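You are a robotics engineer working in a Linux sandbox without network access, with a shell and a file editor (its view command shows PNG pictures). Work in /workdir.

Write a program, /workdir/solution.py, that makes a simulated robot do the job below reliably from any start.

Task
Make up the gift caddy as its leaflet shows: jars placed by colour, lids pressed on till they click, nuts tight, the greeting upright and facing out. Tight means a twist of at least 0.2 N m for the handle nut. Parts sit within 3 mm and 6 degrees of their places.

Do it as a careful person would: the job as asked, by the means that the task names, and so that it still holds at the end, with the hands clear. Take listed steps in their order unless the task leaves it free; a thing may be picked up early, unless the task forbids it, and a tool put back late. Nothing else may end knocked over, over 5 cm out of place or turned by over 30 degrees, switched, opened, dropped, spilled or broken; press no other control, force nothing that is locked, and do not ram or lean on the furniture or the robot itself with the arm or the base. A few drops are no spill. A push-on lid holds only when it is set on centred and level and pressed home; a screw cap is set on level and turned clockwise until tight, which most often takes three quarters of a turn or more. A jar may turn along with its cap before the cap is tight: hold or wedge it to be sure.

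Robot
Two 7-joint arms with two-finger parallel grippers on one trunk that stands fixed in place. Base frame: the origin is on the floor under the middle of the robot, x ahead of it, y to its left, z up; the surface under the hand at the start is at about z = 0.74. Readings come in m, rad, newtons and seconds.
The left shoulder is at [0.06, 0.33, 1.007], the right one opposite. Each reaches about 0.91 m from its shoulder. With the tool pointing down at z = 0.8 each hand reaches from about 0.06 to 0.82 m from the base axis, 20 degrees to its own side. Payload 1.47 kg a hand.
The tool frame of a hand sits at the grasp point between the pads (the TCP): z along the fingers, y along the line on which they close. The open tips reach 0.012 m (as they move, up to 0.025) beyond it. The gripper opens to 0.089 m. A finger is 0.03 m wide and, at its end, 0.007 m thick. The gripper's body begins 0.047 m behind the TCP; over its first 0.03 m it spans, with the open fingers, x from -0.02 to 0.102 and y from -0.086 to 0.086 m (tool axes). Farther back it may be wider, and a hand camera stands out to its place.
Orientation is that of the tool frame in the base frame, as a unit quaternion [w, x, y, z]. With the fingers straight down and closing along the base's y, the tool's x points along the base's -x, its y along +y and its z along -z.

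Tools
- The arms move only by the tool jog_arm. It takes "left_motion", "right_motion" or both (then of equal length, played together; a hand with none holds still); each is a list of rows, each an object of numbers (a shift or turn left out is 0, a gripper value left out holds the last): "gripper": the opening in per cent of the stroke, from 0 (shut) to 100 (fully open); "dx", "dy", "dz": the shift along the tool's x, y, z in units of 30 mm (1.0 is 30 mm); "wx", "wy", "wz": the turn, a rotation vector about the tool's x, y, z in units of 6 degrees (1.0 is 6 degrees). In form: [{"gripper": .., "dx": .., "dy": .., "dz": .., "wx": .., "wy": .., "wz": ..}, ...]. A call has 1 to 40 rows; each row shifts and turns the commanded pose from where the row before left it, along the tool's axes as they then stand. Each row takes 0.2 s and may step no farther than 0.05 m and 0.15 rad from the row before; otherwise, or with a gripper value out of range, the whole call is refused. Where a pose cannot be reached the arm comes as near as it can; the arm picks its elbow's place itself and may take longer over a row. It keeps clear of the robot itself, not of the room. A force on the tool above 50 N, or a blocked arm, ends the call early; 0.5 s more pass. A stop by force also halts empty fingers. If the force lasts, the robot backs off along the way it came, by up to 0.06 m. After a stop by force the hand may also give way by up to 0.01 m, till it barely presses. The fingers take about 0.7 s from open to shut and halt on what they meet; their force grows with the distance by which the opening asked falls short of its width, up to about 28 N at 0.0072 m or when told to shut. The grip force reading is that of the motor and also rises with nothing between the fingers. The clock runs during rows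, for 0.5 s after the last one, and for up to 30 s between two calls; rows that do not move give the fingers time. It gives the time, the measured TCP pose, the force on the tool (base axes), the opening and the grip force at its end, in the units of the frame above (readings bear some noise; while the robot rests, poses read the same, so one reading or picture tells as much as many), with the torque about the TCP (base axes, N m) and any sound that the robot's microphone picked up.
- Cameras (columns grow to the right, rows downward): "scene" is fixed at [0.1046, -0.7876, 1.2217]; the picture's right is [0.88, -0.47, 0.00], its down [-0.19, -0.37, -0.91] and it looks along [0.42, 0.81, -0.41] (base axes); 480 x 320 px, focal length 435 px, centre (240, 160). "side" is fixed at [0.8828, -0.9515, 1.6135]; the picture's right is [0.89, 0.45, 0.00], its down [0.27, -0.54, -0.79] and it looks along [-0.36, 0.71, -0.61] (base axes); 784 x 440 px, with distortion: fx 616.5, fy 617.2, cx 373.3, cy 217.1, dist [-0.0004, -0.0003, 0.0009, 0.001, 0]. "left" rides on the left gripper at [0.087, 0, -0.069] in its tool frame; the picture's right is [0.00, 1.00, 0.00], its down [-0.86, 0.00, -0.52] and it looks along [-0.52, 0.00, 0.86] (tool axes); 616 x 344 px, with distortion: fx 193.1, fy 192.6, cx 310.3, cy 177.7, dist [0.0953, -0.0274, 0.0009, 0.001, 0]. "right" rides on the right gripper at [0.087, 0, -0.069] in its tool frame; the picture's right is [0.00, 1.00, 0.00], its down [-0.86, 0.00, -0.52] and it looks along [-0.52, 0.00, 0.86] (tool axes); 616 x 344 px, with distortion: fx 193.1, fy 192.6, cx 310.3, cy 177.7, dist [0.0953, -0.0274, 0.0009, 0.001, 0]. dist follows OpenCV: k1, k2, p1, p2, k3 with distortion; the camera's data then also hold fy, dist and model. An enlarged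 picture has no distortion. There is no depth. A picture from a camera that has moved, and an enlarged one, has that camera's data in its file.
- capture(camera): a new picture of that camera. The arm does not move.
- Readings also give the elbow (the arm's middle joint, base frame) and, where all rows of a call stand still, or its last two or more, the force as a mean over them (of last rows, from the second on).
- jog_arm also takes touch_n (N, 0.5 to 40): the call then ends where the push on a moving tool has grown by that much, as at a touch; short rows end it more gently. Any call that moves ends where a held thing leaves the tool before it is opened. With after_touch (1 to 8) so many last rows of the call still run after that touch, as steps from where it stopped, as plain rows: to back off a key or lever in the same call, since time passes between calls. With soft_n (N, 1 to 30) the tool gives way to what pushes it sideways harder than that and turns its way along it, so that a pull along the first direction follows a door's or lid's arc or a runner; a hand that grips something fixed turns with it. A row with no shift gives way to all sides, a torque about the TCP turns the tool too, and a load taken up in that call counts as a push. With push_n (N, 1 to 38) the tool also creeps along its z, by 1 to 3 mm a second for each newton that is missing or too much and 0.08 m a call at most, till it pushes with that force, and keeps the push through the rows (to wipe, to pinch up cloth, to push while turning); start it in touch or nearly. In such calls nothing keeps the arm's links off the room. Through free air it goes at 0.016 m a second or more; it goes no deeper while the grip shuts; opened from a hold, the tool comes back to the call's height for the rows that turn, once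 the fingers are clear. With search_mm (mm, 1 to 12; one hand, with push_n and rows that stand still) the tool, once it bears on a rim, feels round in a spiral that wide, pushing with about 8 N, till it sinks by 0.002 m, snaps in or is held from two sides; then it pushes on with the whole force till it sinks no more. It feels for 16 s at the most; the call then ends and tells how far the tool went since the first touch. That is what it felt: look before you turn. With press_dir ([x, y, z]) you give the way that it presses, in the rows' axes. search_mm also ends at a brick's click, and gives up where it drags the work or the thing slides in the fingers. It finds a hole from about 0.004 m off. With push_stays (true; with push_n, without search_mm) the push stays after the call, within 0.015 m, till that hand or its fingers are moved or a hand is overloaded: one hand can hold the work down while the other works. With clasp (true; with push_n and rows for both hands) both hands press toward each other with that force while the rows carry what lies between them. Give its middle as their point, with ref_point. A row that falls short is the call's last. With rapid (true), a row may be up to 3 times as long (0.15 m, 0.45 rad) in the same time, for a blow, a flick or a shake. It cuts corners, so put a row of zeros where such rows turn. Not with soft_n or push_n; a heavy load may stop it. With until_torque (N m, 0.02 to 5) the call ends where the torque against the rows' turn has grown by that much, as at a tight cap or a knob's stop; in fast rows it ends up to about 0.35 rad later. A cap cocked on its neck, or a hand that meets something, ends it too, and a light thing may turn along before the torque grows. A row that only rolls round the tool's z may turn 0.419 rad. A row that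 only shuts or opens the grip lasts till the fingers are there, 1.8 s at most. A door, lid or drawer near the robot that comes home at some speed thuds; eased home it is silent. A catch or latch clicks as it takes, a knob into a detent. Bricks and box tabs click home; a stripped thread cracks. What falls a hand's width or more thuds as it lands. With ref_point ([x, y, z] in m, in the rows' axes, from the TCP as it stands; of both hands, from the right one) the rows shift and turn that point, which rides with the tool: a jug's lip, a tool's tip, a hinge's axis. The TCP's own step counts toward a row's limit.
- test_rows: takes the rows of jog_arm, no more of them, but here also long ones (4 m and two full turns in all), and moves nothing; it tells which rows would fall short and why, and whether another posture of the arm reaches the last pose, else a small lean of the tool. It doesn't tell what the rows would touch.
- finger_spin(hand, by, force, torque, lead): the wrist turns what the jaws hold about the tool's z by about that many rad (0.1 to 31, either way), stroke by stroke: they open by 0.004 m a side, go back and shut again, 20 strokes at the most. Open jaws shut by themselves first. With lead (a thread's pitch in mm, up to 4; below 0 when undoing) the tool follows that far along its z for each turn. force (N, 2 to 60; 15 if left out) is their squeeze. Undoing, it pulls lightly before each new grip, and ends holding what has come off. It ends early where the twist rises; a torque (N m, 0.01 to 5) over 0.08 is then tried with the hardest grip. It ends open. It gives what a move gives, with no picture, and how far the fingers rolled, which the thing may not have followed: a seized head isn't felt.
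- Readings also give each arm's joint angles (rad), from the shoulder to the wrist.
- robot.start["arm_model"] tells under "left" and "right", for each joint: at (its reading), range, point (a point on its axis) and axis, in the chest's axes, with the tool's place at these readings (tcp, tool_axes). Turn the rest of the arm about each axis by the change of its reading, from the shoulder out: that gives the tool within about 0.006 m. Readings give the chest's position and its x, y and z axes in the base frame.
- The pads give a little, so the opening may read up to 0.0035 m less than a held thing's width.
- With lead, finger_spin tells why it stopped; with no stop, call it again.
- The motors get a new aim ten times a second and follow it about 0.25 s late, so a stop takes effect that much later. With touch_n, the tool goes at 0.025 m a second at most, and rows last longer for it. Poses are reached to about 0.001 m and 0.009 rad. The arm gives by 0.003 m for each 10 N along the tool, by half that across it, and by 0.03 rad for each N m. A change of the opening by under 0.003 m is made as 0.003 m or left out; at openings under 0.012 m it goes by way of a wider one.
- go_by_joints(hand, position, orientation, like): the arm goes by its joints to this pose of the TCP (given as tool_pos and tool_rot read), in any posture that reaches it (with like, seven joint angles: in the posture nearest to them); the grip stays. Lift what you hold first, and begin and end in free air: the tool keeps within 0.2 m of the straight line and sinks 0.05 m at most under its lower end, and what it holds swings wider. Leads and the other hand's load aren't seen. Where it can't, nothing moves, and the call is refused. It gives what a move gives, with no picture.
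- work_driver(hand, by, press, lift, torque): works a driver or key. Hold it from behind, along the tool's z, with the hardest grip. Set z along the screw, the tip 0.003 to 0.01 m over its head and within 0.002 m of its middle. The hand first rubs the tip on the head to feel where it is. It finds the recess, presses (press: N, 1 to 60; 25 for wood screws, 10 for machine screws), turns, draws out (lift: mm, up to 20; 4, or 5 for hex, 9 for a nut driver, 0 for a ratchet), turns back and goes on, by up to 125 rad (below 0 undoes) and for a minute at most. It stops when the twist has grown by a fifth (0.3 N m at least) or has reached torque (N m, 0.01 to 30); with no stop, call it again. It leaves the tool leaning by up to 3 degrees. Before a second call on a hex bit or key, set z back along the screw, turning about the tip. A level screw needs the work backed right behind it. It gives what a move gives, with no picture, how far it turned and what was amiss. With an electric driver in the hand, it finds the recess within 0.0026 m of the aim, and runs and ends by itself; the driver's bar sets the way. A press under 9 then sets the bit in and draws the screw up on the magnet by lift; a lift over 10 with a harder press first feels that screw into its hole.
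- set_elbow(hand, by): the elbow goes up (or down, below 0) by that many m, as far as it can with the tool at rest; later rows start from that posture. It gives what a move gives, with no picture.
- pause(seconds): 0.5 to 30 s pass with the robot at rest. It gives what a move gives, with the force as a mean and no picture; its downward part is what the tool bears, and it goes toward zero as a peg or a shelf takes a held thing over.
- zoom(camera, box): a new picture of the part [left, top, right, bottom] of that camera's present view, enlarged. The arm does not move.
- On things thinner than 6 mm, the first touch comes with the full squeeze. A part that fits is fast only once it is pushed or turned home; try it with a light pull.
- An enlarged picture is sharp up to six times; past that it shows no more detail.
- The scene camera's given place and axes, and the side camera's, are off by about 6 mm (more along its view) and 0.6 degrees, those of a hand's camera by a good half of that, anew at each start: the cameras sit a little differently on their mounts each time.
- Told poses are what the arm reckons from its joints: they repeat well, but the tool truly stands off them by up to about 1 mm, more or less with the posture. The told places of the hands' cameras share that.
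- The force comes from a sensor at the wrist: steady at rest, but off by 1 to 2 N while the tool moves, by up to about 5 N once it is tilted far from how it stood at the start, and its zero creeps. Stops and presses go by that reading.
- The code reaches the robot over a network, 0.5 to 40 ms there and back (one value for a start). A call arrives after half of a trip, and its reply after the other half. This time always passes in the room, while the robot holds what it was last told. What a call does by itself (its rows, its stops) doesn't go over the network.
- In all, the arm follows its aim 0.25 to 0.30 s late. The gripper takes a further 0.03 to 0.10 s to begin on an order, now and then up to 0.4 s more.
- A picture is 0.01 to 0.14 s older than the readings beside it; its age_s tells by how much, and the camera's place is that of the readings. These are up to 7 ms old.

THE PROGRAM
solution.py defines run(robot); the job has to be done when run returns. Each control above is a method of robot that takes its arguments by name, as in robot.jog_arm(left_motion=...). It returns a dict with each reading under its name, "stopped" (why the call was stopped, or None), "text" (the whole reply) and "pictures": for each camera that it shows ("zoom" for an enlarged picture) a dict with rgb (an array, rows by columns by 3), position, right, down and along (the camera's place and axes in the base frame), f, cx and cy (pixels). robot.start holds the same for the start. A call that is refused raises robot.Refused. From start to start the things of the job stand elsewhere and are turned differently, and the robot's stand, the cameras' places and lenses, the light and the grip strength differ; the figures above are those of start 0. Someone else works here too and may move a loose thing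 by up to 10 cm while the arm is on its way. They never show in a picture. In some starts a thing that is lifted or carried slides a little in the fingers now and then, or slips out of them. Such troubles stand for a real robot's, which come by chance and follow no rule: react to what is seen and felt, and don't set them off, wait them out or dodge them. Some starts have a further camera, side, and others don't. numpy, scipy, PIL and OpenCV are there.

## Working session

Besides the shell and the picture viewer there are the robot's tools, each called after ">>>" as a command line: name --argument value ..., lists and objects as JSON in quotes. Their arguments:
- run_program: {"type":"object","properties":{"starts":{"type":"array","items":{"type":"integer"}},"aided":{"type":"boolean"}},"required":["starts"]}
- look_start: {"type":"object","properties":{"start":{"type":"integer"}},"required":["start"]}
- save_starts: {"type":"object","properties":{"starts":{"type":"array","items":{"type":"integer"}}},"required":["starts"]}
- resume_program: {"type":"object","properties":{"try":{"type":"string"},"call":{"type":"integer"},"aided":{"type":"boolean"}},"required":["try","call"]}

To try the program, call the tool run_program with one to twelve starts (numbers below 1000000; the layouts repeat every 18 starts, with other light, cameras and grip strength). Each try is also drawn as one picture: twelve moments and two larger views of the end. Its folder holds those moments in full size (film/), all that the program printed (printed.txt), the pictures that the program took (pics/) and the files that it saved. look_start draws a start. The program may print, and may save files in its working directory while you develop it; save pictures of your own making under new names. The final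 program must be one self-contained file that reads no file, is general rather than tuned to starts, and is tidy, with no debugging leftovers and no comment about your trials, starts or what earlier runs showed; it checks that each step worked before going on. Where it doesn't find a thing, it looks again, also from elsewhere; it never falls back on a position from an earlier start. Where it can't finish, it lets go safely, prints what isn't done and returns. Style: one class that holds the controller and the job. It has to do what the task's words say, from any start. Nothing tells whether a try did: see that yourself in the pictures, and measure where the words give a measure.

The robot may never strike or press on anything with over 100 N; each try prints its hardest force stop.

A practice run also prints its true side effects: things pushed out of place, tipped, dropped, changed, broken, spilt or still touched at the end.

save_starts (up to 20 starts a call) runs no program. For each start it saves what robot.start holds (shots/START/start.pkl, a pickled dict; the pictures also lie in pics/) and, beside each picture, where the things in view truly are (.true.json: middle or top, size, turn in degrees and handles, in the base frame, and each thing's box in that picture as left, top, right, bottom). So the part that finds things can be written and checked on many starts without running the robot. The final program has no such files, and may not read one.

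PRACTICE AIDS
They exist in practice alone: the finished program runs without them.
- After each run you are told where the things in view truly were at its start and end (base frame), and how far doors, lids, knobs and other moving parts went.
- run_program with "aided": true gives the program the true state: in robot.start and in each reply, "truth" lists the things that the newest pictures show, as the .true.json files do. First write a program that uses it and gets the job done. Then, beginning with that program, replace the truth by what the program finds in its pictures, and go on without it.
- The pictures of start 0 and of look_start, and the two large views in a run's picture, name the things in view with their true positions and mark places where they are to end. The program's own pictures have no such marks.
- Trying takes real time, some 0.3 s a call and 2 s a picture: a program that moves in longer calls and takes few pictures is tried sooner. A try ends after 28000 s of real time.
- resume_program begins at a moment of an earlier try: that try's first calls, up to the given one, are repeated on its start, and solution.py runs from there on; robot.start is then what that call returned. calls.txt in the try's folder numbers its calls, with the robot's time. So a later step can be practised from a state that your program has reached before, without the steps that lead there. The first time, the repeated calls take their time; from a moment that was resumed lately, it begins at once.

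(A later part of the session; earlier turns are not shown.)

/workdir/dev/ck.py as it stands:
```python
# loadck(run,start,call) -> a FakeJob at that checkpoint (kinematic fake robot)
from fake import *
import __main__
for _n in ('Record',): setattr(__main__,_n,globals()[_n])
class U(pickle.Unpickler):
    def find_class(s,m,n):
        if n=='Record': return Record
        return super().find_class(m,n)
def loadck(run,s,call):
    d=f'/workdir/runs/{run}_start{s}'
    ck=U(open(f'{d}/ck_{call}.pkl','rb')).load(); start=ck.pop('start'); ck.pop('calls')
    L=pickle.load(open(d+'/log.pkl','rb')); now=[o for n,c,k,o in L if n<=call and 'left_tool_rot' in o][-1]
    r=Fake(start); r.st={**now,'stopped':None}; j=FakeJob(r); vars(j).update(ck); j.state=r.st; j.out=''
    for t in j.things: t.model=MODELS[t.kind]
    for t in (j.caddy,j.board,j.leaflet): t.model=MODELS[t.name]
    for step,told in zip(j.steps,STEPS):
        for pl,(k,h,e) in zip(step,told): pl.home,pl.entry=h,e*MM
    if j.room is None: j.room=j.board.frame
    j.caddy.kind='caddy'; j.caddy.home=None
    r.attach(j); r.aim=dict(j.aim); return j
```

```bash
cd /workdir; cat dev/t5.py; cat dev/fake.py
```

```text
from ck import *
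import builtins,time,glob,re
P=builtins.print
for run,s in (('039',143),('039',130),('037',125),('034',22),('034',4)):
    txt=open(f'/workdir/runs/{run}_start{s}/printed.txt').read()
    n=int(re.search(r'CK (\d+) PLAN [\d.]+ lid',txt).group(1))
    j=loadck(run,s,n); j.margin=.002; places=j.open_places()
    bar=next(t for t in j.things if t.kind=='bar')
    P(run,s,n,[t.name for t in j.teetering(places)],round(lean(bar.frame)),(carry(inverse(j.board.frame),j.middle(bar))*1000).round())
    bar.frame=lifted(bar.frame,max(.7405-lowest([(bar.model,pose())],bar.frame),0)); bar.studied=True
    t0=time.time(); th,pick=j.choose(places); P(' ',th.name,pick.hand,round(lean(inverse(pick.grasp.frame))),pick.put,time.time()-t0)
    try:
        for _ in range(2): j.advance(places)
        P(' ',j.out,(carry(inverse(j.board.frame),j.middle(bar))*1000).round(),round(heading(bar.frame)),round(lean(bar.frame)))
        j.out=''; j.work(); P(' ',j.out)
    except Exception as e: P('  ERR',repr(e),j.out)
from plan import *
import traceback, builtins
class Refused(Exception): pass
def ik_near(chain,goal,q):
    q=q.copy()
    for _ in range(30):
        tool,points,axes=forward(chain,q)
        miss=np.r_[goal[:3,3]-tool[:3,3],0.3*cv2.Rodrigues(goal[:3,:3]@tool[:3,:3].T)[0].ravel()]
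        if np.linalg.norm(miss)<2e-4: return q
        S=np.vstack([np.cross(axes,tool[:3,3]-points).T,0.3*axes.T]); S[:,2]=0
        q=q+S.T@np.linalg.solve(S@S.T+1e-4*np.eye(6),miss)
    return None
class Fake:
    Refused=Refused
    def __init__(s,start):
        s.start=start; s.st={k:v for k,v in start.items() if k!='pictures'}; s.st['stopped']=None; s.width={}; s.notes=[]; s.n=0
    def attach(s,j): s.j=j; s.aim={h:j.tool(h) for h in HANDS}
    def put(s,h):
        a=s.aim[h]; x,y,z,w=Rotation.from_matrix(a[:3,:3]).as_quat()
        s.st[h+'_tool_pos']=a[:3,3].tolist(); s.st[h+'_tool_rot']=[w,x,y,z]
    def note(s,t):
        fr=[f.name for f in traceback.extract_stack() if 'job' in f.filename][2:]
        t=t+' @'+'>'.join(fr[:5])
        if not s.notes or s.notes[-1].split('@')[1]!=t.split('@')[1]: s.notes.append(t); j=s.j; j.out+=f' <{t}>'
    def jog_arm(s,**k):
        s.st=dict(s.st); s.n+=1; j=s.j
        for h in HANDS:
            for row in k.get(h+'_motion',[]):
                v=np.array([row.get(a,0) for a in('dx','dy','dz','wx','wy','wz')])*([.03]*3+[np.radians(6)]*3)
                if np.linalg.norm(v[:3])>.05 or np.linalg.norm(v[3:])>.15: raise Refused(f'row too long {v}')
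                s.aim[h]=s.aim[h]@nudge(v); s.st['clock']+=max(.2,np.linalg.norm(v[:3])/.025 if 'touch_n' in k else 0)
                if 'gripper' in row: s.st[h+'_opening']=max(row['gripper']/100*STROKE,s.width.get(h,0) if row['gripper']==0 else 0); s.st['clock']+=.6
                if not v.any(): continue
                q=ik_near(j.chains[h],s.aim[h],np.array(s.st[h+'_joint angles']))
                if q is None or (q<j.chains[h].limits[:,0]).any() or (q>j.chains[h].limits[:,1]).any(): s.note(f'{h} IK {q if q is None else q.round(2)}')
                if q is not None: s.st[h+'_joint angles']=q.tolist()
                if j.board.frame is not None and s.check:
                    ob=j.obstacles()+j.bodies(OTHER[h],s.aim[OTHER[h]])[:1]
                    g=[gap(b,f,ob,0.002) for b,f in j.bodies(h,s.aim[h])]
                    if min(g)<(-.001 if "touch_n" in k else .0005) and not s.quiet: s.note(f'{h} gap {np.round(np.array(g)*1e3,1)} {s.culprit(h,ob)}')
            s.put(h)
        s.st['clock']+=.5
        return s.st
    def culprit(s,h,ob):
        m,f=min(ob,key=lambda o:min(gap(b,fr,[o]) for b,fr in s.j.bodies(h,s.aim[h])))
        return [k for k,v in MODELS.items() if v is m] or ('hand' if len(m.shape)>12 else 'rack'),(s.aim[h][:3,3]*1e3).round(),round(180-lean(s.aim[h]))
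    def go_by_joints(s,hand,position,orientation,like):
        s.st=dict(s.st); s.st[hand+'_joint angles']=like; s.st['clock']+=1; s.n+=1; return s.st
    check=True; quiet=False
class FakeJob(CaddyJob):
    def survey(s,a): pass
    def picture(s,hand,points=None,border=0): return Record(tool=s.tool(hand),hand=hand)
    def confirm(s,*a,**k): return True
    def track(s,*a,**k): return True
    def watch(s,*a,**k): return None
    def picture_of(s,hand,thing,border=0): return Record(tool=s.tool(hand),hand=hand)
    def measure_load(s,*a,**k): return False
    def study(s,thing):
        m=s.middle(thing); v=s.look_round(s.free_hand(m), m, thing.model.half.max(), 0.24, (0.05, 0.35, 0.65, 0.95)); s.out+=f' S{len(v)}'
        if thing.kind=='plaque': s.out+=f'+{len(s.look_at_face(thing, -1) or s.look_at_face(thing, 1))}'
        thing.studied=True
    def grip(s,hand,thing,grasp):
        s.robot.width[hand]=grasp.width; CaddyJob.grip(s,hand,thing,grasp); s.robot.width[hand]=0
        s.out+=f" {hand[0]}{round(180-lean(s.aim[hand])) or ''}"
    def lower(s,hand,goal,entry):
        s.robot.quiet=True; s.jog(hand,s.through(hand,[goal]),touch_n=4); s.robot.quiet=False; return True
    def press(s,hand,lid): pass
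    def tighten(s,hand,nut): pass
    def inspect(s,places):
        for p in places: p.thing.studied=True
    def hand_over(s,*a): s.out+='>H'; return CaddyJob.hand_over(s,*a)
    def deliver(s,hand,thing,put):
        if put.place not in s.open_places(): s.out+='>rest'
        return CaddyJob.deliver(s,hand,thing,put)
    def find_caddy(s): s.out+=' DRAW'+str(err(s.caddy.frame,s.first)); s.first=s.caddy.frame
    def recover(s): raise
def fakejob(s):
    b=job(s); r=Fake(b.robot.start); j=FakeJob(r); r.attach(j); j.out=''; j.room=b.room
    j.board.frame,j.caddy.frame,j.leaflet.frame,j.racks=b.board.frame,b.caddy.frame,b.leaflet.frame,b.racks
    for t,u in zip(j.things,b.things): t.frame=u.frame; t.studied=t.kind!='plaque'
    return j
def quiet(*a,**k): pass
import off; off.print=quiet; off.checkpoint=quiet
def go(j,until=None):
    last=None; t0=time.time(); j.first=j.caddy.frame
    try:
        while j.open_places() and not (until and until(j)):
            p=j.open_places()
            if p[0].kind[-3:]!=last: last=p[0].kind[-3:]; j.out+=' | '+last
            try: j.advance(p)
            except RuntimeError as e:
                if 'cannot be taken' not in str(e) or j.margin<.0002: raise
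                j.out+=' MARGIN'
            if time.time()-t0>400: j.out+=' SLOW'; break
    except RuntimeError as e:
        j.out+=f' FAIL {e} @'+'>'.join(f.name for f in traceback.extract_tb(e.__traceback__)[1:] if 'job' in f.filename)
    return j.out+f" clock {j.state['clock']:.0f} cpu {time.time()-t0:.0f}"
if __name__=='__main__':
    for s in map(int,sys.argv[1:]):
        j=fakejob(s)
        for h in HANDS: j.park(h)
        print(s,go(j),flush=True)
```

```bash
cd /workdir; cat src/p7_plan.py
```

```text
    # ------------------------------------------------------------ planning

    @staticmethod
    def goal(place):
        return place.anchor.frame @ place.home

    def seats(self, thing):
        """The poses at which the thing may sit over a jar's neck or a stud."""
        return [self.goal(place) for place in self.open_places() if place.kind == thing.kind in ("lid", "bar", "nut")]

    @remembered
    def stance(self, hand, thing, grasp, frame, slack):
        """The best way for the hand to have this grasp on the thing while it rests at this pose, or None."""
        chain, obstacles = self.chains[hand], self.obstacles(thing)
        fingers = hand_at(max(grasp.width + slack, 0.0125))
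        offers = []
        for turned in symmetries(thing.kind):
            tool = frame @ turned @ grasp.frame
            if tool[2, 2] > -0.5:
                continue
            wrist, reach = carry(tool, (0, 0, -0.247)), stretch(chain, tool)
            roll = np.arccos(np.clip(unit((wrist - chain.points[0])[:2]) @ unit(tool[:2, 0]), -1, 1))
            beyond_middle = max(-SIDE[hand] * (point[1] - self.board.frame[1, 3]) for point in (wrist, tool[:3, 3]))
            if reach < FULL_STRETCH and beyond_middle < 0.2:
                cost = (roll / 2) ** 4 + 3 * abs(tool[2, 1]) + max(reach - 0.62, 0) * 40 + max(beyond_middle - 0.1, 0) * 10
                offers.append((cost, turned, tool))
        best = None
        for cost, turned, tool in sorted(offers, key=lambda offer: offer[0]):
            if best and cost >= best.cost:
                break
            if gap(fingers, tool, self.supports(), 0.002) < 0.0007:
                continue
            room = gap(fingers, tool, obstacles, 0.009)
            cost += (0.009 - room) * 300
            if room >= self.margin and not (best and cost >= best.cost) \
                    and self.can_leave(hand, tool, fingers, (thing.model, inverse(grasp.frame)), obstacles):
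                best = Record(hand=hand, grasp=grasp, turned=turned, slack=slack, cost=cost)
        return best

    def can_leave(self, hand, tool, fingers, load, obstacles):
        """Whether the arm reaches this pose and can rise from it, both empty and with its load."""
        empty = self.way_out(hand, tool, fingers)
        loaded = self.ladder(hand, tool, SAFE_Z - lowest([(fingers, pose()), load], tool))
        if empty is None or loaded is None \
                or not all(self.can_roll(hand, frame) for frame in (*empty[::3], empty[-1], loaded[-1])):
            return False
        drawn_in = [frame for frame in loaded if np.linalg.norm((frame - tool)[:2, 3]) > MM]
        return all(gap(fingers, frame, [*obstacles, (load[0], tool @ load[1])], 0.002) >= self.margin for frame in empty[1:]) \
            and all(gap(fingers, frame, obstacles, 0.002) >= self.margin for frame in loaded[1:]) \
            and all(gap(load[0], frame @ load[1], obstacles, 0.004) >= 0.004 for frame in drawn_in)

    def can_roll(self, hand, frame):
        """Whether the arm reaches the pose with some roll of the wrist to spare."""
        angles = self.posture(hand, frame)
        return angles is not None and abs(angles[6]) < 2.55

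    @remembered
    def free_spots(self, thing):
        """Level spots with room round them, in the board's frame, best first."""
        spots = np.array([(x, y, 0) for x in np.arange(-0.12, 0.13, 0.03) for y in np.arange(-0.33, 0.58, 0.03)])
        points = carry(self.board.frame, spots)
        room = np.min([distance_to(other.shape, carry(inverse(frame), points + 0.01 * UP))
                       for other, frame in self.obstacles(thing)], 0)
        level = np.abs(beyond(self.board.frame, points).max(1)) > thing.model.half[0] + 0.015
        reach = np.linalg.norm(points[:, None] - [chain.points[0] for chain in self.chains.values()], axis=2)
        merit = np.minimum(room, thing.model.half[:2].max() + 0.07) - 0.1 * np.abs(reach.min(1) - 0.55) - 0.03 * reach.max(1)
        chosen = []
        for i in np.argsort(-merit):
            if level[i] and room[i] > thing.model.half[0] + 0.02 \
                    and all(np.linalg.norm(spots[i] - spot) > 0.08 for spot in chosen):
                chosen.append(spots[i] + UP * (support(self.board.frame, points[i]) - BOARD_TOP))
        return chosen[:8]

    def open_rests(self, thing, attitudes):
        """Places on the free spots for the thing in these attitudes: each as it is put down, and as it then lies."""
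        model, others, places = thing.model, self.obstacles(thing), []
        for (attitude, settled), spot in product(attitudes, self.free_spots(thing)):
            home, lies = (pose(spot - carry(turned, model.middle) * (1, 1, 0) - UP * lowest([(model, pose())], turned)) @ turned
                          for turned in (attitude, settled))
            outside = beyond(self.board.frame, carry(self.board.frame @ home, model.corners)).max(1)
            if gap(model, self.board.frame @ home, others) > 0.015 and outside.min() * outside.max() > 0:
                places.append(Record(anchor=self.board, home=home, lies=lies, entry=0.01))
        return places

    @remembered
    def rests(self, thing):
        """Places where the thing can be put down and taken anew, best first. A nut may be let tip onto its face."""
        if thing.kind in PLATES:
            homes = [spin(2, yaw) for yaw in ((0, 180) if thing.kind == "plaque" else (0,))]
            return [Record(anchor=rack, home=home, lies=home, entry=0.008) for rack in self.racks for home in homes
                    if rack.model.half[1] < thing.model.half[1] and gap(thing.model, rack.frame, self.obstacles(thing)) > 0]
        attitudes = [(spin(2, yaw), spin(2, yaw)) for yaw in ((0, 90) if thing.kind == "bar" else (0,))]
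        for yaw in range(0, 360, 90):
            if thing.kind in (*JARS, "nut"):
                attitudes.append((spin(2, yaw) @ spin(1, 90),) * 2)
            if thing.kind == "nut":
                attitudes.append((spin(2, yaw) @ spin(1, 45), pose()))
        return self.open_rests(thing, attitudes)

    @remembered
    def meeting(self, giver, thing, grasp, second):
        """Where in the air the thing can pass from this grasp to the second one, by the other hand. None if it cannot."""
        hands = giver, OTHER[giver]
        fingers = hand_at(max(grasp.width + NARROW, 0.0125)), hand_at(second.width + WIDE)
        offers = []
        for turned in symmetries(thing.kind)[::3 if thing.kind in ROUND else 1]:
            tools = grasp.frame, turned @ second.frame
            if all(gap(fingers[i], tools[i] @ pose((0, 0, -back)), [(fingers[1 - i], tools[1 - i])], 0.008) >= 0.008
                   for i, back in ((1, 0), (1, 0.03), (0, 0.03))):
                apart = SIDE[giver] * unit(carry(tools[0], (0, 0, -0.2)) - carry(tools[1], (0, 0, -0.2)))
                abreast = spin(0, -90) @ inverse(aimed(apart)) @ pose(-thing.model.middle)
                for pitch, yaw in product(range(0, 360, 20), (0, -25, 25)):
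                    frame = spin(2, yaw) @ spin(1, pitch) @ abreast
                    pointing = np.array([(frame @ tool)[:3, 2] for tool in tools])
                    if pointing[:, 2].max() < 0.15:
                        cameras = np.array([(frame @ tool)[:3, 0] for tool in tools])
                        cost = pointing[:, 2].sum() + abs(yaw) / 100 - 0.3 * (cameras @ (0.7, 0, 0.7)).sum()
                        offers.append((cost, turned, frame, tools))
        wanting = skyline(self.obstacles(thing))
        spots = carry(self.board.frame, [(x, y, 0) for x in (-0.1, -0.03, 0.04) for y in np.arange(-0.25, 0.26, 0.05)])
        for cost, turned, frame, tools in sorted(offers, key=lambda offer: offer[0])[:24]:
            stops = [(hand, body, frame @ tool @ pose((0, 0, -back)))
                     for hand, body, tool in zip(hands, fingers, tools) for back in (0, APPROACH)]
            points = np.vstack([carry(frame, thing.model.hull), *(carry(tool, body.hull) for _, body, tool in stops)])
            raised = spots + UP * (wanting(points + spots[:, None])[:, None] + 0.012)
            for spot in raised[np.argsort(raised[:, 2] + 0.2 * np.abs(raised[:, 1]) + 0.2 * np.abs(raised[:, 0] - 0.47))[:9:2]]:
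                ends = [(hand, pose(spot) @ tool) for hand, _, tool in stops]
                ends += [(hand, lifted(tool, max(SAFE_Z - lowest([(fingers[1], pose())], tool), 0)))
                         for hand, tool in ends[1::2]]
                if all(stretch(self.chains[hand], tool) < 0.63 and self.can_roll(hand, tool) for hand, tool in ends):
                    return Record(place=None, frame=pose(spot) @ frame, second=second, turned=turned, cost=3 + cost)
        return None

    @remembered
    def best_put(self, hand, thing, grasp, place, depth):
        """What to do with the held thing, so that it reaches its place after so many changes of grasp. None if it cannot."""
        if depth == 0:
            in_hand = inverse(grasp.frame)
            tilt, aside = 90 - abs(lean(in_hand) - 90), np.hypot(*carry(in_hand, thing.model.middle)[:2])
            fit = {"nut": tilt < 3.5 and aside < 2.2 * MM, "lid": tilt < 13}.get(thing.kind, True)
            drop = 3 * MM if thing.kind == "plaque" else 0
            stance = fit and self.stance(hand, thing, grasp, lifted(self.goal(place), drop), NARROW)
            return Record(**vars(stance), place=place) if stance else None
        for rest in self.rests(thing):
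            stance = self.stance(hand, thing, grasp, self.goal(rest), NARROW)
            if stance and stance.cost < 4 and self.best_pick(thing, rest.anchor.frame @ rest.lies, place, depth - 1):
                return Record(**vars(stance), place=rest)
        for second, put in self.best_grasps(OTHER[hand], thing, place, depth - 1):
            meeting = self.meeting(hand, thing, grasp, second)
            if meeting:
                return Record(**{**vars(meeting), "cost": meeting.cost + second.cost + put.cost})
        return None

    @remembered
    def best_grasps(self, hand, thing, place, depth):
        """The grasps from which the hand can bring the thing to its place, each with its put, best first."""
        found = []
        for grasp in grasps(thing.kind):
            put = len(found) < (8 if depth else 24) and self.best_put(hand, thing, grasp, place, depth)
            if put:
                found.append((grasp, put))
        return sorted(found, key=lambda entry: entry[0].cost + entry[1].cost)

    @remembered
    def best_pick(self, thing, frame, place, depth):
        """How to take the thing from this pose, so that it reaches its place after so many changes of grasp, or None."""
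        best, least, count = None, np.inf, 0
        for grasp, hand in product(grasps(thing.kind), HANDS):
            cost = grasp.cost + 0.7 * self.failures[thing.name, hand, id(grasp)]
            if cost >= least or (depth and count >= 4):
                continue
            pick = self.stance(hand, thing, grasp, frame, WIDE) or self.stance(hand, thing, grasp, frame, NARROW)
            cost += pick.cost + (pick.slack == NARROW) if pick else np.inf
            put = cost < least and self.best_put(hand, thing, grasp, place, depth)
            if put:
                count += 1
                if cost + put.cost < least:
                    best, least = Record(**vars(pick), put=put), cost + put.cost
        return best

    def choose(self, places):
        """The next thing to take and how to take it, or None if none can be brought to its place."""
        self.plans = {}
        pairs = [(thing, place) for place in places for thing in self.loose() if thing.kind == place.kind]
        pairs.sort(key=lambda pair: (not self.seated(*pair, 0.006), np.linalg.norm((pair[0].frame - self.caddy.frame)[:3, 3])))
        for thing in self.teetering(places):
            if pick := self.shifting_pick(thing):
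                return thing, pick
        for depth, (thing, place) in product(range(3), pairs):
            if pick := self.best_pick(thing, thing.frame, place, depth):
                return thing, pick
        for thing, _ in pairs:
            if pick := self.shifting_pick(thing):
                return thing, pick
        return None

    def teetering(self, places):
        """The bar, if it hangs tilted over the board's edge while lids are to be pressed on.

        Were it to slide off, no finger would fit between it and the board.
        """
        return [thing for thing in self.loose() if thing.kind == "bar" and places[0].kind == "lid"
                and 8 < lean(thing.frame) % 90 < 82 and abs(beyond(self.board.frame, self.middle(thing)).max()) < 0.02]

    def shifting_pick(self, thing):
        """How to take a thing only to put it down in a better place, or None. This is tried three times at most."""
        pick = self.any_pick(thing, grasps(thing.kind)) or self.any_pick(thing, self.rough_grasps(thing))
        self.failures[thing.name] += bool(pick)
        return Record(**vars(pick), put=None) if pick and self.failures[thing.name] <= 3 else None

    def any_pick(self, thing, ways):
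        """The best of these ways to take hold of the thing, whatever comes after, or None."""
        picks = (self.stance(hand, thing, grasp, thing.frame, NARROW) for grasp in ways for hand in HANDS)
        return min(islice(filter(None, picks), 6), key=lambda pick: pick.cost + pick.grasp.cost, default=None)

    @remembered
    def rough_grasps(self, thing):
        """Ways to pinch a thing from straight above, however it lies: across each of its axes that is about level."""
        points, found = carry(thing.frame, thing.model.hull), []
        level = [unit(axis * (1, 1, 0)) for axis in thing.frame[:3, :3].T if abs(axis[2]) < 0.6]
        for share, axis, side in product((0, 0.35, -0.35, 0.7, -0.7), level, (1, -1)):
            across, along = side * axis, np.cross(UP, axis)
            width = np.ptp(points @ across)
            if width < STROKE - WIDE:
                spot = self.middle(thing) + along * share * np.ptp(points @ along) / 2
                tool = pose(np.r_[spot[:2], points[:, 2].min() + MM + tip_reach(width)],
                            np.array([np.cross(UP, across), across, -UP]).T)
                if gap(hand_at(width + NARROW), tool, [(thing.model, thing.frame)]) > 0.002:
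                    found.append(Record(frame=inverse(thing.frame) @ tool, width=width, cost=abs(share)))
        return found

    def nearer_pose(self):
        """Where the caddy has to stand for its farther stud to be within reach. None if there is no need, or no room."""
        def far_stud(frame):
            return max(min(stretch(chain, frame @ at(0, y, STUD_TOP + 40) @ DOWN) for chain in self.chains.values())
                       for y in (-STUD_Y, STUD_Y))

        now = self.caddy.frame
        if far_stud(now) < FULL_STRETCH - 0.004:
            return None
        inward = self.inward(self.free_hand(now[:3, 3]), now[:3, 3])
        others = self.obstacles(self.caddy, *(thing for thing in self.things if thing.home is not None))
        moves = product(np.arange(0, 0.15, 0.004), range(-24, 25, 4))
        for shift, yaw in sorted(moves, key=lambda move: max(move[0] / 0.05, abs(move[1]) / 40)):
            goal = pose(shift * inward) @ now @ spin(2, yaw)
            if far_stud(goal) < FULL_STRETCH - 0.01 \
                    and beyond(self.board.frame, carry(goal, self.caddy.model.corners)).max() < 0.01:
                clear = all(gap(self.caddy.model, blend(now, goal, share), others) > 0.012 for share in (0.3, 0.6, 1))
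                return goal if clear else None
        return None

    def replan(self, hand, thing, places):
        """What to do next with the held thing. If nothing leads on, it is put down wherever that can be done."""
        self.plans = {}
        for depth, place in product(range(3), places):
            put = place.kind == thing.kind and self.best_put(hand, thing, thing.grasp, place, depth)
            if put:
                return put
        return self.put_aside(hand, thing)

    def put_aside(self, hand, thing):
        """A put for the held thing on any rest, be it just as it hangs in the hand."""
        self.plans = {}
        hanging = [(spin(2, yaw) @ DOWN @ thing.in_hand,) * 2 for yaw in (180, 90, 270)]
        for rest in self.rests(thing) + self.open_rests(thing, hanging):
            stance = self.stance(hand, thing, thing.grasp, self.goal(rest), NARROW)
            if stance:
                return Record(**vars(stance), place=rest)
        raise RuntimeError(f"there is nowhere to put the {thing.kind}")

    def seated(self, thing, place, tolerance):
        """Whether the thing sits in its place, but for the pressing of a lid or the turning of a nut.

        Only a jar has play there; the others' seats keep them from being far aside.
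        """
        aside, height = misplacement(thing.kind, thing.frame, self.goal(place))
        return aside < tolerance + (0 if thing.kind in JARS else 6 * MM if thing.kind == "nut" else 2 * MM) \
            and height < tolerance + {"lid": 2 * MM, "nut": MM if thing.fastened else place.entry}.get(thing.kind, 0.5 * MM)
```

```bash
cd /workdir; cat src/p8_steps.py
```

```text
    # ------------------------------------------------------------ the steps

    def rise(self, hand):
        """Leave the work gently, and go up above everything."""
        frame, bodies = self.aim[hand], self.bodies(hand)
        if lowest(bodies, frame) < SAFE_Z - 0.005:
            rungs = self.ladder(hand, frame, SAFE_Z - lowest(bodies, frame)) if self.held[hand] \
                else self.way_out(hand, frame, bodies[0][0])
            rungs = rungs or [frame, lifted(frame, 0.05)]
            self.move(hand, *self.through(hand, rungs[1:3], 0.007), *rungs[3:])

    def let_go(self, hand, width):
        self.held[hand] = None
        self.set_grip(hand, max(width + NARROW, 0.0125, self.opening(hand)))

    def grip(self, hand, thing, grasp):
        """Shut the fingers, and check that they have the thing between them."""
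        self.set_grip(hand, 0)
        print("GRIP", hand, thing.name, round(self.opening(hand) * 1000, 1), show(self.tool(hand), self.aim[hand]))  # DEV
        if not max(grasp.width - 0.005, MM) < self.opening(hand) < grasp.width + 0.003:
            self.set_grip(hand, grasp.width + NARROW)
            raise RuntimeError(f"the fingers missed the {thing.kind}")
        self.held[hand], thing.grasp, thing.in_hand = thing, grasp, inverse(grasp.frame)
        thing.slides = thing.troubles = 0

    def come_down(self, hand, thing, rungs):
        """Come down to a resting thing in two stages, with a look before each. rungs() gives the way up from it."""
        self.travel(hand, rungs()[-1], rungs()[::3])
        for level in (carry(thing.frame, thing.model.hull)[:, 2].max() + 0.03, 0):
            if not self.confirm(thing, [self.picture_of(hand, thing, 0.015)]):
                raise RuntimeError(f"the {thing.kind} is not where it was")
            way = [rung for rung in rungs()[::-1]
                   if lowest(self.bodies(hand), rung) >= level and rung[2, 3] < self.aim[hand][2, 3] + MM]
            if way:
                self.creep(hand, *way)

    def fetch(self, thing, pick):
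        """Take hold of the thing as planned."""
        hand, grasp = pick.hand, pick.grasp

        def rungs():
            way = self.way_out(hand, thing.frame @ pick.turned @ grasp.frame, hand_at(self.opening(hand)))
            if way is None:
                raise RuntimeError(f"the {thing.kind} is out of reach")
            return way

        self.set_grip(hand, grasp.width + pick.slack)
        self.come_down(hand, thing, rungs)
        self.grip(hand, thing, grasp)
        thing.frame = thing.frame @ pick.turned

    def stand_by(self, hand, put):
        """Have the other hand watch the place where a thing is to be put."""
        if put is None or put.place is None:
            self.make_way(hand)
        else:
            tool = self.goal(put.place) @ put.turned @ put.grasp.frame
            self.park(OTHER[hand], tool[:3, 3], tool[:3, 1])

    def hand_over(self, giver, thing, meeting):
        """Pass the thing to the other hand in the air."""
        taker, grasp, second = OTHER[giver], thing.grasp, meeting.second

        def target():
            return self.tool(giver) @ thing.in_hand @ meeting.turned @ second.frame

        self.set_grip(taker, second.width + WIDE)
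        self.travel(giver, meeting.frame @ grasp.frame)
        self.travel(taker, target() @ pose((0, 0, -APPROACH)), [target()])
        points = carry(self.tool(giver) @ thing.in_hand, thing.model.hull)
        self.measure_load(giver, [self.picture(hand, points, 0.025) for hand in (giver, taker)])
        if stride(self.aim[taker], target() @ pose((0, 0, -APPROACH)), 0.008) > 4 \
                or gap(hand_at(self.opening(taker)), target(), [(hand_at(self.opening(giver)), self.tool(giver))]) < 0.004:
            self.park(taker)
            return
        try:
            self.creep(taker, target() @ pose((0, 0, -APPROACH)), target(), step=0.005)
            self.held[giver] = None
            self.grip(taker, thing, second)
        except RuntimeError:
            self.held[giver] = thing if thing.frame is not None else None
            self.move(taker, self.aim[taker] @ pose((0, 0, -APPROACH)), step=0.01)
            self.park(taker)
            raise
        self.let_go(giver, grasp.width)
        self.move(giver, self.aim[giver] @ pose((0, 0, -APPROACH)), step=0.01, settle=0)
        self.park(giver)

    def lower(self, hand, goal, entry):
        """Slide the load down to the goal, slowly where it enters and where it lands. Returns whether it went in."""
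        marks = [(entry - 0.003, 0.0015), (0.005, 0.004)] if entry > 0.012 else []
        rows = [self.aim[hand]]
        for height, step in marks + [(-0.005, 0.0015)]:
            rows += straight(rows[-1], lifted(goal, height), step)
        self.jog(hand, rows[1:], touch_n=4)
        print("LOWER", (self.state["stopped"] or "")[:18], show(self.tool(hand), goal), self.state[hand + "_wrist_force"])  # DEV
        return self.tool(hand)[2, 3] - goal[2, 3] < min(0.009, entry - 0.0012)

    def insert(self, hand, thing, put):
        """Carry the held thing to its place or a rest, and set it in. Returns False if that has to be planned anew."""
        place, hover = put.place, put.place.entry + 0.012

        def target():
            return self.goal(place) @ put.turned @ inverse(thing.in_hand)

        def rungs(goal, height):
            way = self.ladder(hand, lifted(goal, hover), height)
            if way is None:
                raise RuntimeError(f"the place for the {thing.kind} is out of reach")
            return way

        self.stand_by(hand, put)
        points = np.vstack([carry(frame, body.hull) for body, frame in self.bodies(hand, lifted(target(), hover))])
        self.travel(hand, rungs(target(), skyline(self.obstacles())(points))[-1], [target()])
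        while self.sight(hand, thing, place):
            goal = pose(self.goal(place)[:3, :2] @ SEARCH[thing.bumps % len(SEARCH)] * MM) @ target()
            height = (self.aim[hand] - goal)[2, 3] - hover
            if height > 0.035:
                self.creep(hand, *rungs(goal, height)[::-1])
                continue
            shift = self.arrive(hand, lifted(goal, place.entry + 0.005))
            if self.lower(hand, shift @ goal, place.entry):
                return True
            self.move(hand, lifted(self.aim[hand], (goal - self.aim[hand])[2, 3] + hover), step=0.004)
            thing.bumps += 1
            if thing.bumps % len(SEARCH) == 0:
                raise RuntimeError(f"the {thing.kind} does not go in")
        return False

    def deliver(self, hand, thing, put):
        """Set the held thing into its place or onto a rest, fasten it there, let go and look how it sits."""
        place, final = put.place, put.place in self.open_places()
        thing.frame, self.focus = self.tool(hand) @ thing.in_hand, self.goal(place)[:3, 3]
        in_place = final and self.seated(thing, place, 0.002) \
            and (thing.kind == "nut" or thing.kind == "lid" and thing.tries % 3 < 2)
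        if not in_place and not self.insert(hand, thing, put):
            return
        thing.tries += final
        frame = self.goal(place) if final else place.anchor.frame @ place.lies
        offset = carry(self.tool(hand) @ thing.in_hand, thing.model.middle) - carry(frame, thing.model.middle)
        thing.frame, thing.studied = pose(offset * (1, 1, 0)) @ frame, not final and place.lies is place.home
        self.let_go(hand, thing.grasp.width)
        if final and thing.kind in FASTENED:
            (self.press if thing.kind == "lid" else self.tighten)(hand, thing)
        thing.fastened = final
        self.rise(hand)
        if final and thing.kind != "plaque":
            self.look_back(hand, thing)

    def look_back(self, hand, thing):
        """Measure a thing that the hand has just left in the caddy."""
        views = [self.picture_of(hand, self.caddy), self.picture_of(hand, thing)]
        self.track_caddy(views[:1])
        views.append(self.watch(hand, carry(thing.frame, thing.model.hull), self.caddy))
        thing.studied = self.confirm(thing, views, height=2, tilt=0.01 if thing.kind in ROUND else 1)

    def count_in(self, thing, place):
        """Take a thing that sits well in its place as done. Jars and lids are measured once more when all are in."""
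        print("DONE", thing.name, (np.array(misplacement(thing.kind, thing.frame, self.goal(place))) * 1000).round(1), show(thing.frame, self.goal(place)))  # DEV
        print(f"In place: {thing.kind}, within {max(misplacement(thing.kind, thing.frame, self.goal(place))) / MM:.1f} mm")
        thing.home, thing.studied, place.thing = inverse(self.caddy.frame) @ thing.frame, False, thing
        self.margin = 2 * MM
        if thing.kind in JARS:
            self.steps[3][self.steps[2].index(place)].anchor = thing

    def inspect(self, places):
        """Measure from several sides the jars or lids in these places. A lid also tells where its jar stands."""
        middle = carry(self.caddy.frame, (0, 0, 0.05))
        views = self.look_round(self.free_hand(middle), middle, 0.11, 0.27, (0.05, 0.35, 0.65, 0.95), 10)
        self.track_caddy(views)
        for place in places:
            thing = place.thing
            thing.studied = self.confirm(thing, views)
            if not thing.studied:
                place.thing = thing.home = None
                self.lose(thing)
            elif thing.kind == "lid":
                place.anchor.home = thing.home @ inverse(place.home)
        self.place_caddy(self.caddy.frame)

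    def centre(self, lid, cell):
        """Bring a jar with its lid on to the middle of its cell. Returns whether it had to be moved."""
        def shift():
            return pose((self.goal(cell) - lid.frame)[:3, 3] * (1, 1, 0))

        self.plans = {}
        pick = np.linalg.norm(shift()[:3, 3]) > (1.1 + 0.3 * lid.tries) * MM and self.any_pick(lid, grasps("lid"))
        print("CENTRE", (shift()[:3, 3] * 1000).round(1), bool(pick))  # DEV
        if pick:
            lid.tries, lid.studied, way = lid.tries + 1, False, shift()
            self.make_way(pick.hand)
            self.fetch(lid, pick)
            self.held[pick.hand] = None
            self.arrive(pick.hand, way @ self.tool(pick.hand))
            lid.frame = shift() @ lid.frame
            lid.home = inverse(self.caddy.frame) @ lid.frame
            self.let_go(pick.hand, lid.grasp.width)
            self.rise(pick.hand)
        return bool(pick)

    def draw_in(self):
        """Slide the caddy nearer by one of its posts, if it stands too far off. Returns whether it did."""
        self.plans, goal = {}, self.nearer_pose()
        pick = goal is not None and self.any_pick(self.caddy, grasps("caddy"))
        if pick:
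            print("DRAW", show(goal, self.caddy.frame))  # DEV
            self.make_way(pick.hand)
            self.fetch(self.caddy, pick)
            self.held[pick.hand] = None
            self.move(pick.hand, goal @ pick.grasp.frame, step=0.002)
            self.place_caddy(goal)
            self.let_go(pick.hand, pick.grasp.width)
            self.rise(pick.hand)
            self.find_caddy()
        return bool(pick)

    def press(self, hand, lid):
        """Press on a lid with the shut finger tips, harder step by step, till it clicks.

        Under the load the arm yields away from its shoulder, so each step steers against that.
        """
        top = pose(carry(lid.frame, (0, 0, 0.014 + tip_reach(0)))) @ spin(2, heading(self.aim[hand]) + 180) @ DOWN
        self.move(hand, lifted(self.aim[hand], 0.016), lifted(top, 0.008), step=0.007, settle=0)
        self.set_grip(hand, 0)
        idle, aim, clicked = np.array(self.state[hand + "_wrist_force"]), top, False
        force = np.zeros(3)
        while not clicked and force[2] < 38 and aim[2, 3] > top[2, 3] - 0.04:
            drift = ((self.tool(hand) - top)[:3, 3] - 0.0002 * force) * (1, 1, 0)
            aim = pose(0.001 * self.inward(hand, top[:3, 3]) - 0.7 * drift - 0.004 * UP) @ aim
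            stopped = self.jog(hand, self.through(hand, [aim], 0.003) + [aim])
            force, clicked = self.state[hand + "_wrist_force"] - idle, "snap" in self.state.get("heard", "")
            if stopped:
                break
        print("PRESS", stopped, show(aim, top), show(self.tool(hand), top), force.round(1), self.state.get("heard"))  # DEV
        self.move(hand, top, lifted(top, 0.008), step=0.004, settle=0)
        if not clicked:
            raise RuntimeError("the lid did not click")

    def tighten(self, hand, nut):
        """Screw down the nut that the hand has just let go of, stroke by stroke, till it is tight."""
        height = (self.tool(hand) @ nut.in_hand - nut.frame)[2, 3]
        x, y, _ = self.inward(hand, nut.frame[:3, 3])
        seat = pose(nut.frame[:3, 3] + UP * (0.005 + tip_reach(nut.grasp.width))) @ spin(2, np.degrees(np.arctan2(y, x))) @ DOWN
        fed = lifted(seat, -0.0012)
        for _ in range(22):
            self.move(hand, pose((seat - self.aim[hand])[:3, 3]) @ self.aim[hand], seat, seat @ spin(2, -80), settle=2)
            idle = self.state[hand + "_moment"][2]
            self.set_grip(hand, 0)
            if self.opening(hand) < nut.grasp.width - 0.004:
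                break
            stopped = self.jog(hand, self.through(hand, [seat, fed, fed @ spin(2, 80)]), until_torque=0.12)
            print("SPIN", round(height * 1000, 1), (stopped or "")[11:50], np.round(self.state[hand + "_wrist_force"]).astype(int), end=" ")  # DEV
            twist = self.wrench(hand, idle) if stopped else 0
            self.set_grip(hand, nut.grasp.width + NARROW)
            if abs((self.tool(hand) - self.aim[hand])[2, 3]) > 1.5 * MM:
                self.lose_aim(hand)
            if twist > 0.23:
                if height < 0.003:
                    print(f"The nut is tight at {twist:.2f} N m")
                    return
                break
            height -= 160 / 360 * LEAD
        raise RuntimeError("the nut did not come tight")

    def wrench(self, hand, idle):
        """Turn a nut on in small steps while it resists. Returns the greatest twist that it took.

        The fingers bear down on it more and more, which keeps the light caddy from turning along.
        """
        aim, depth, twist = self.aim[hand], 0.0, 0.0
        push = 0.12 * self.inward(hand, aim[:3, 3]) - UP
        for step in range(14):
            if twist > 0.27 or (twist < 0.07 and step > 6):
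                break
            aim, depth = aim @ spin(2, 4), min(depth + 0.0012 * (twist > 0.07), 0.0036)
            self.jog(hand, [pose(depth * push) @ aim] * 3)
            twist = max(twist, self.state[hand + "_moment"][2] - idle)
            print("  W", round(self.state[hand + "_moment"][2] - idle, 2), end=" ")  # DEV
        return twist

    def open_places(self):
        """The places that are still empty in the leaflet's earliest unfinished step."""
        for step in self.steps:
            places = [place for place in step if place.thing is None]
            if places:
                return places
        return []

    def advance(self, places):
        """Do the next thing toward filling these places: carry on what is held, or check, or take, a thing for them."""
        for hand, thing in self.held.items():
            if thing:
                put = thing.put or (self.replan(hand, thing, places) if thing.troubles < 2 else self.put_aside(hand, thing))
                thing.put = None
                print("LEG", self.state["clock"], hand, "handover" if put.place is None else "place" if put.place in places else "rest")  # DEV
                return self.hand_over(hand, thing, put) if put.place is None else self.deliver(hand, thing, put)
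        for thing, place in product(self.loose(), places):
            if not thing.studied and (thing.kind == place.kind or thing in self.teetering(places)):
                self.focus = self.middle(thing)
                return self.study(thing)
            if thing.kind == place.kind and (thing.fastened or thing.kind not in FASTENED) \
                    and self.seated(thing, place, (1.6 + 0.3 * thing.tries) * MM):
                return self.count_in(thing, place)
        cells, tops = self.steps[2:4]
        below = {"lid": [cell for cell, top in zip(cells, tops) if top.thing is None], "bar": tops}.get(places[0].kind, [])
        self.focus = self.middle(self.caddy)
        if not all(place.thing.studied for place in below):
            return self.inspect(below)
        if below is tops and sum(self.centre(top.thing, cell) for cell, top in zip(cells, tops)):
            return None
        if (places[0].kind == "nut" or self.margin < MM) and self.draw_in():
            return None
        chosen = self.choose(places)
        if chosen is None:
            self.margin /= 3
            raise RuntimeError(f"the {places[0].kind} cannot be taken")
        thing, pick = chosen
        print("PLAN", self.state["clock"], thing.name, pick.hand, round(lean(inverse(pick.grasp.frame))))  # DEV
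        self.failures[thing.name, pick.hand, id(pick.grasp)] += 1
        self.focus = self.middle(thing)
        self.stand_by(pick.hand, pick.put)
        self.fetch(thing, pick)
        thing.fastened = False
        thing.put = pick.put or self.put_aside(pick.hand, thing)
        return None

    def set_down(self, hand):
        """Lower the load just where it is till it touches something, and let go."""
        thing, frame = self.held[hand], self.aim[hand]
        self.jog(hand, self.through(hand, [lifted(frame, TABLE_TOP - lowest(self.bodies(hand), frame))], 0.005), touch_n=4)
        thing.frame = self.tool(hand) @ thing.in_hand
        self.lose(thing)
        self.let_go(hand, thing.grasp.width + 0.005)

    def recover(self):
        """After a setback, bring the hands up and find out how things stand."""
        self.in_doubt = True
        for hand, thing in self.held.items():
            if thing and thing.troubles > 3:
                self.set_down(hand)
            if not self.held[hand] and self.opening(hand) < 0.012:
                self.set_grip(hand, 0.0125)
            with suppress(RuntimeError):
                self.rise(hand)
        self.check_board()
        if not self.missing():
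            self.review(self.focus)
        self.search()
        for thing in self.things:
            thing.studied = thing.studied and thing.home is None
        self.in_doubt = False

    def finish(self):
        """Put down what is still held, clear the hands away, and tell what isn't done."""
        for hand in HANDS:
            with suppress(RuntimeError):
                for _ in range(3):
                    if thing := self.held[hand]:
                        self.deliver(hand, thing, self.put_aside(hand, thing))
            with suppress(RuntimeError):
                if self.held[hand]:
                    self.set_down(hand)
            with suppress(RuntimeError):
                self.rise(hand)
                self.park(hand)
        undone = Counter(place.kind for step in self.steps for place in step if place.thing is None)
        print("Not in place:", ", ".join(f"{count} x {kind}" for kind, count in undone.items()) if undone else "nothing")

    def work(self):
        """Do the steps in their order, and try again after a setback, for as long as there is hope."""
        surveyed, upset, setbacks = False, False, 0
        for _ in range(300):
            if not self.open_places() or setbacks > (20 if surveyed else 3) or self.sweeps > 4 or self.margin < 0.03 * MM:
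                break
            try:
                if not surveyed:
                    self.survey(setbacks)
                    surveyed = True
                elif upset:
                    self.recover()
                self.search()
                upset = False
                checkpoint(self)  # DEV
                self.advance(self.open_places())
            except (RuntimeError, ValueError) as trouble:
                print("Setback:", trouble)
                print(" @" + ">".join(f.name for f in traceback.extract_tb(trouble.__traceback__)))  # DEV
                setbacks, upset = setbacks + 1, surveyed
                for thing in filter(None, self.held.values()):
                    thing.troubles, thing.put = thing.troubles + 1, None
        self.finish()
```

```bash
cd /workdir; grep -n "\.grasp\b" src/p5*.py src/p6*.py; grep -n "def remembered" -A16 src/*.py; grep -n "def measure_load" -A48 src/p6_look.py
```

```text
src/p5_control.py:57:            if thing and ("left the tool" in (stopped or "") or self.opening(hand) < max(thing.grasp.width - 0.008, MM)):
src/p6_look.py:275:        slid = max(misplacement(thing.kind, thing.in_hand, inverse(thing.grasp.frame))) > (2.5 + 1.5 * thing.slides) * MM
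src/p6_look.py:278:            thing.grasp = Record(frame=inverse(thing.in_hand), width=thing.grasp.width, cost=0.0)
src/p6_look.py:280:            thing.in_hand = blend(thing.in_hand, inverse(thing.grasp.frame), 0.5)
src/p5_control.py:3:def remembered(method):
src/p5_control.py-4-    """Work a plan out only once for the same arguments, till the job forgets its plans."""
src/p5_control.py-5-    @wraps(method)
src/p5_control.py-6-    def recall(self, *arguments):
src/p5_control.py-7-        key = method, *(value.tobytes() if isinstance(value, np.ndarray) else id(value) if isinstance(value, Record) else value
src/p5_control.py-8-                        for value in arguments)
src/p5_control.py-9-        if key not in self.plans:
src/p5_control.py-10-            self.plans[key] = method(self, *arguments)
src/p5_control.py-11-        return self.plans[key]
src/p5_control.py-12-
src/p5_control.py-13-    return recall
src/p5_control.py-14-
src/p5_control.py-15-
src/p5_control.py-16-class CaddyJob:
src/p5_control.py-17-    """Drives the two arms through the leaflet's steps. A step that goes wrong raises RuntimeError."""
src/p5_control.py-18-
src/p5_control.py-19-    def __init__(self, robot):
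265:    def measure_load(self, hand, views):
266-        """Measure how the thing lies in the hand, from the hand's own view and others. Returns whether it has slid."""
267-        thing, tool = self.held[hand], views[0].tool
268-        others = self.obstacles() + [(hand_at(self.opening(each)), self.tool(each)) for each in HANDS]
269-        in_hand, found = fit_load(thing.model, tool, thing.in_hand, views, others)
270-        print("HELD", round(found, 2), show(in_hand, thing.in_hand), end=" ")  # DEV
271-        if found > 0.33:
272-            thing.in_hand = in_hand
273-            if thing.kind == "plaque":
274-                thing.in_hand = inverse(tool) @ right_way("plaque", tool @ in_hand, views, others, least=5)
275-        slid = max(misplacement(thing.kind, thing.in_hand, inverse(thing.grasp.frame))) > (2.5 + 1.5 * thing.slides) * MM
276-        if slid:
277-            thing.slides += 1
278-            thing.grasp = Record(frame=inverse(thing.in_hand), width=thing.grasp.width, cost=0.0)
279-        else:
280-            thing.in_hand = blend(thing.in_hand, inverse(thing.grasp.frame), 0.5)
281-        return slid
282-
283-    def sight(self, hand, thing, place):
284-        """Measure the held thing and what it goes into. Returns whether the plan for it still stands."""
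285-        anchor = place.anchor if place.anchor in (self.board, *self.racks) else self.caddy
286-        tool, goal = self.tool(hand), self.goal(place)
287-        load = [(thing.model, tool @ thing.in_hand)]
288-        both = np.vstack([carry(frame, thing.model.hull) for frame in (load[0][1], goal)])
289-        near_side = min(carry(thing.in_hand, thing.model.hull)[:, 0].max(), 0) - 0.03
290-        views = [self.picture(hand, both[carry(inverse(tool), both)[:, 0] > near_side])]
291-        if anchor is self.caddy:
292-            self.track_caddy([*views, self.picture_of(hand, anchor, 0.03)], load)
293-        elif anchor is not self.board:
294-            self.track(anchor, [*views, self.picture_of(hand, anchor, 0.03)], load)
295-        watched = self.watch(hand, both, anchor)
296-        slid = self.measure_load(hand, [views[0], watched])
297-        return not slid and stride(goal, self.goal(place), 0.008) < 1
298-
```

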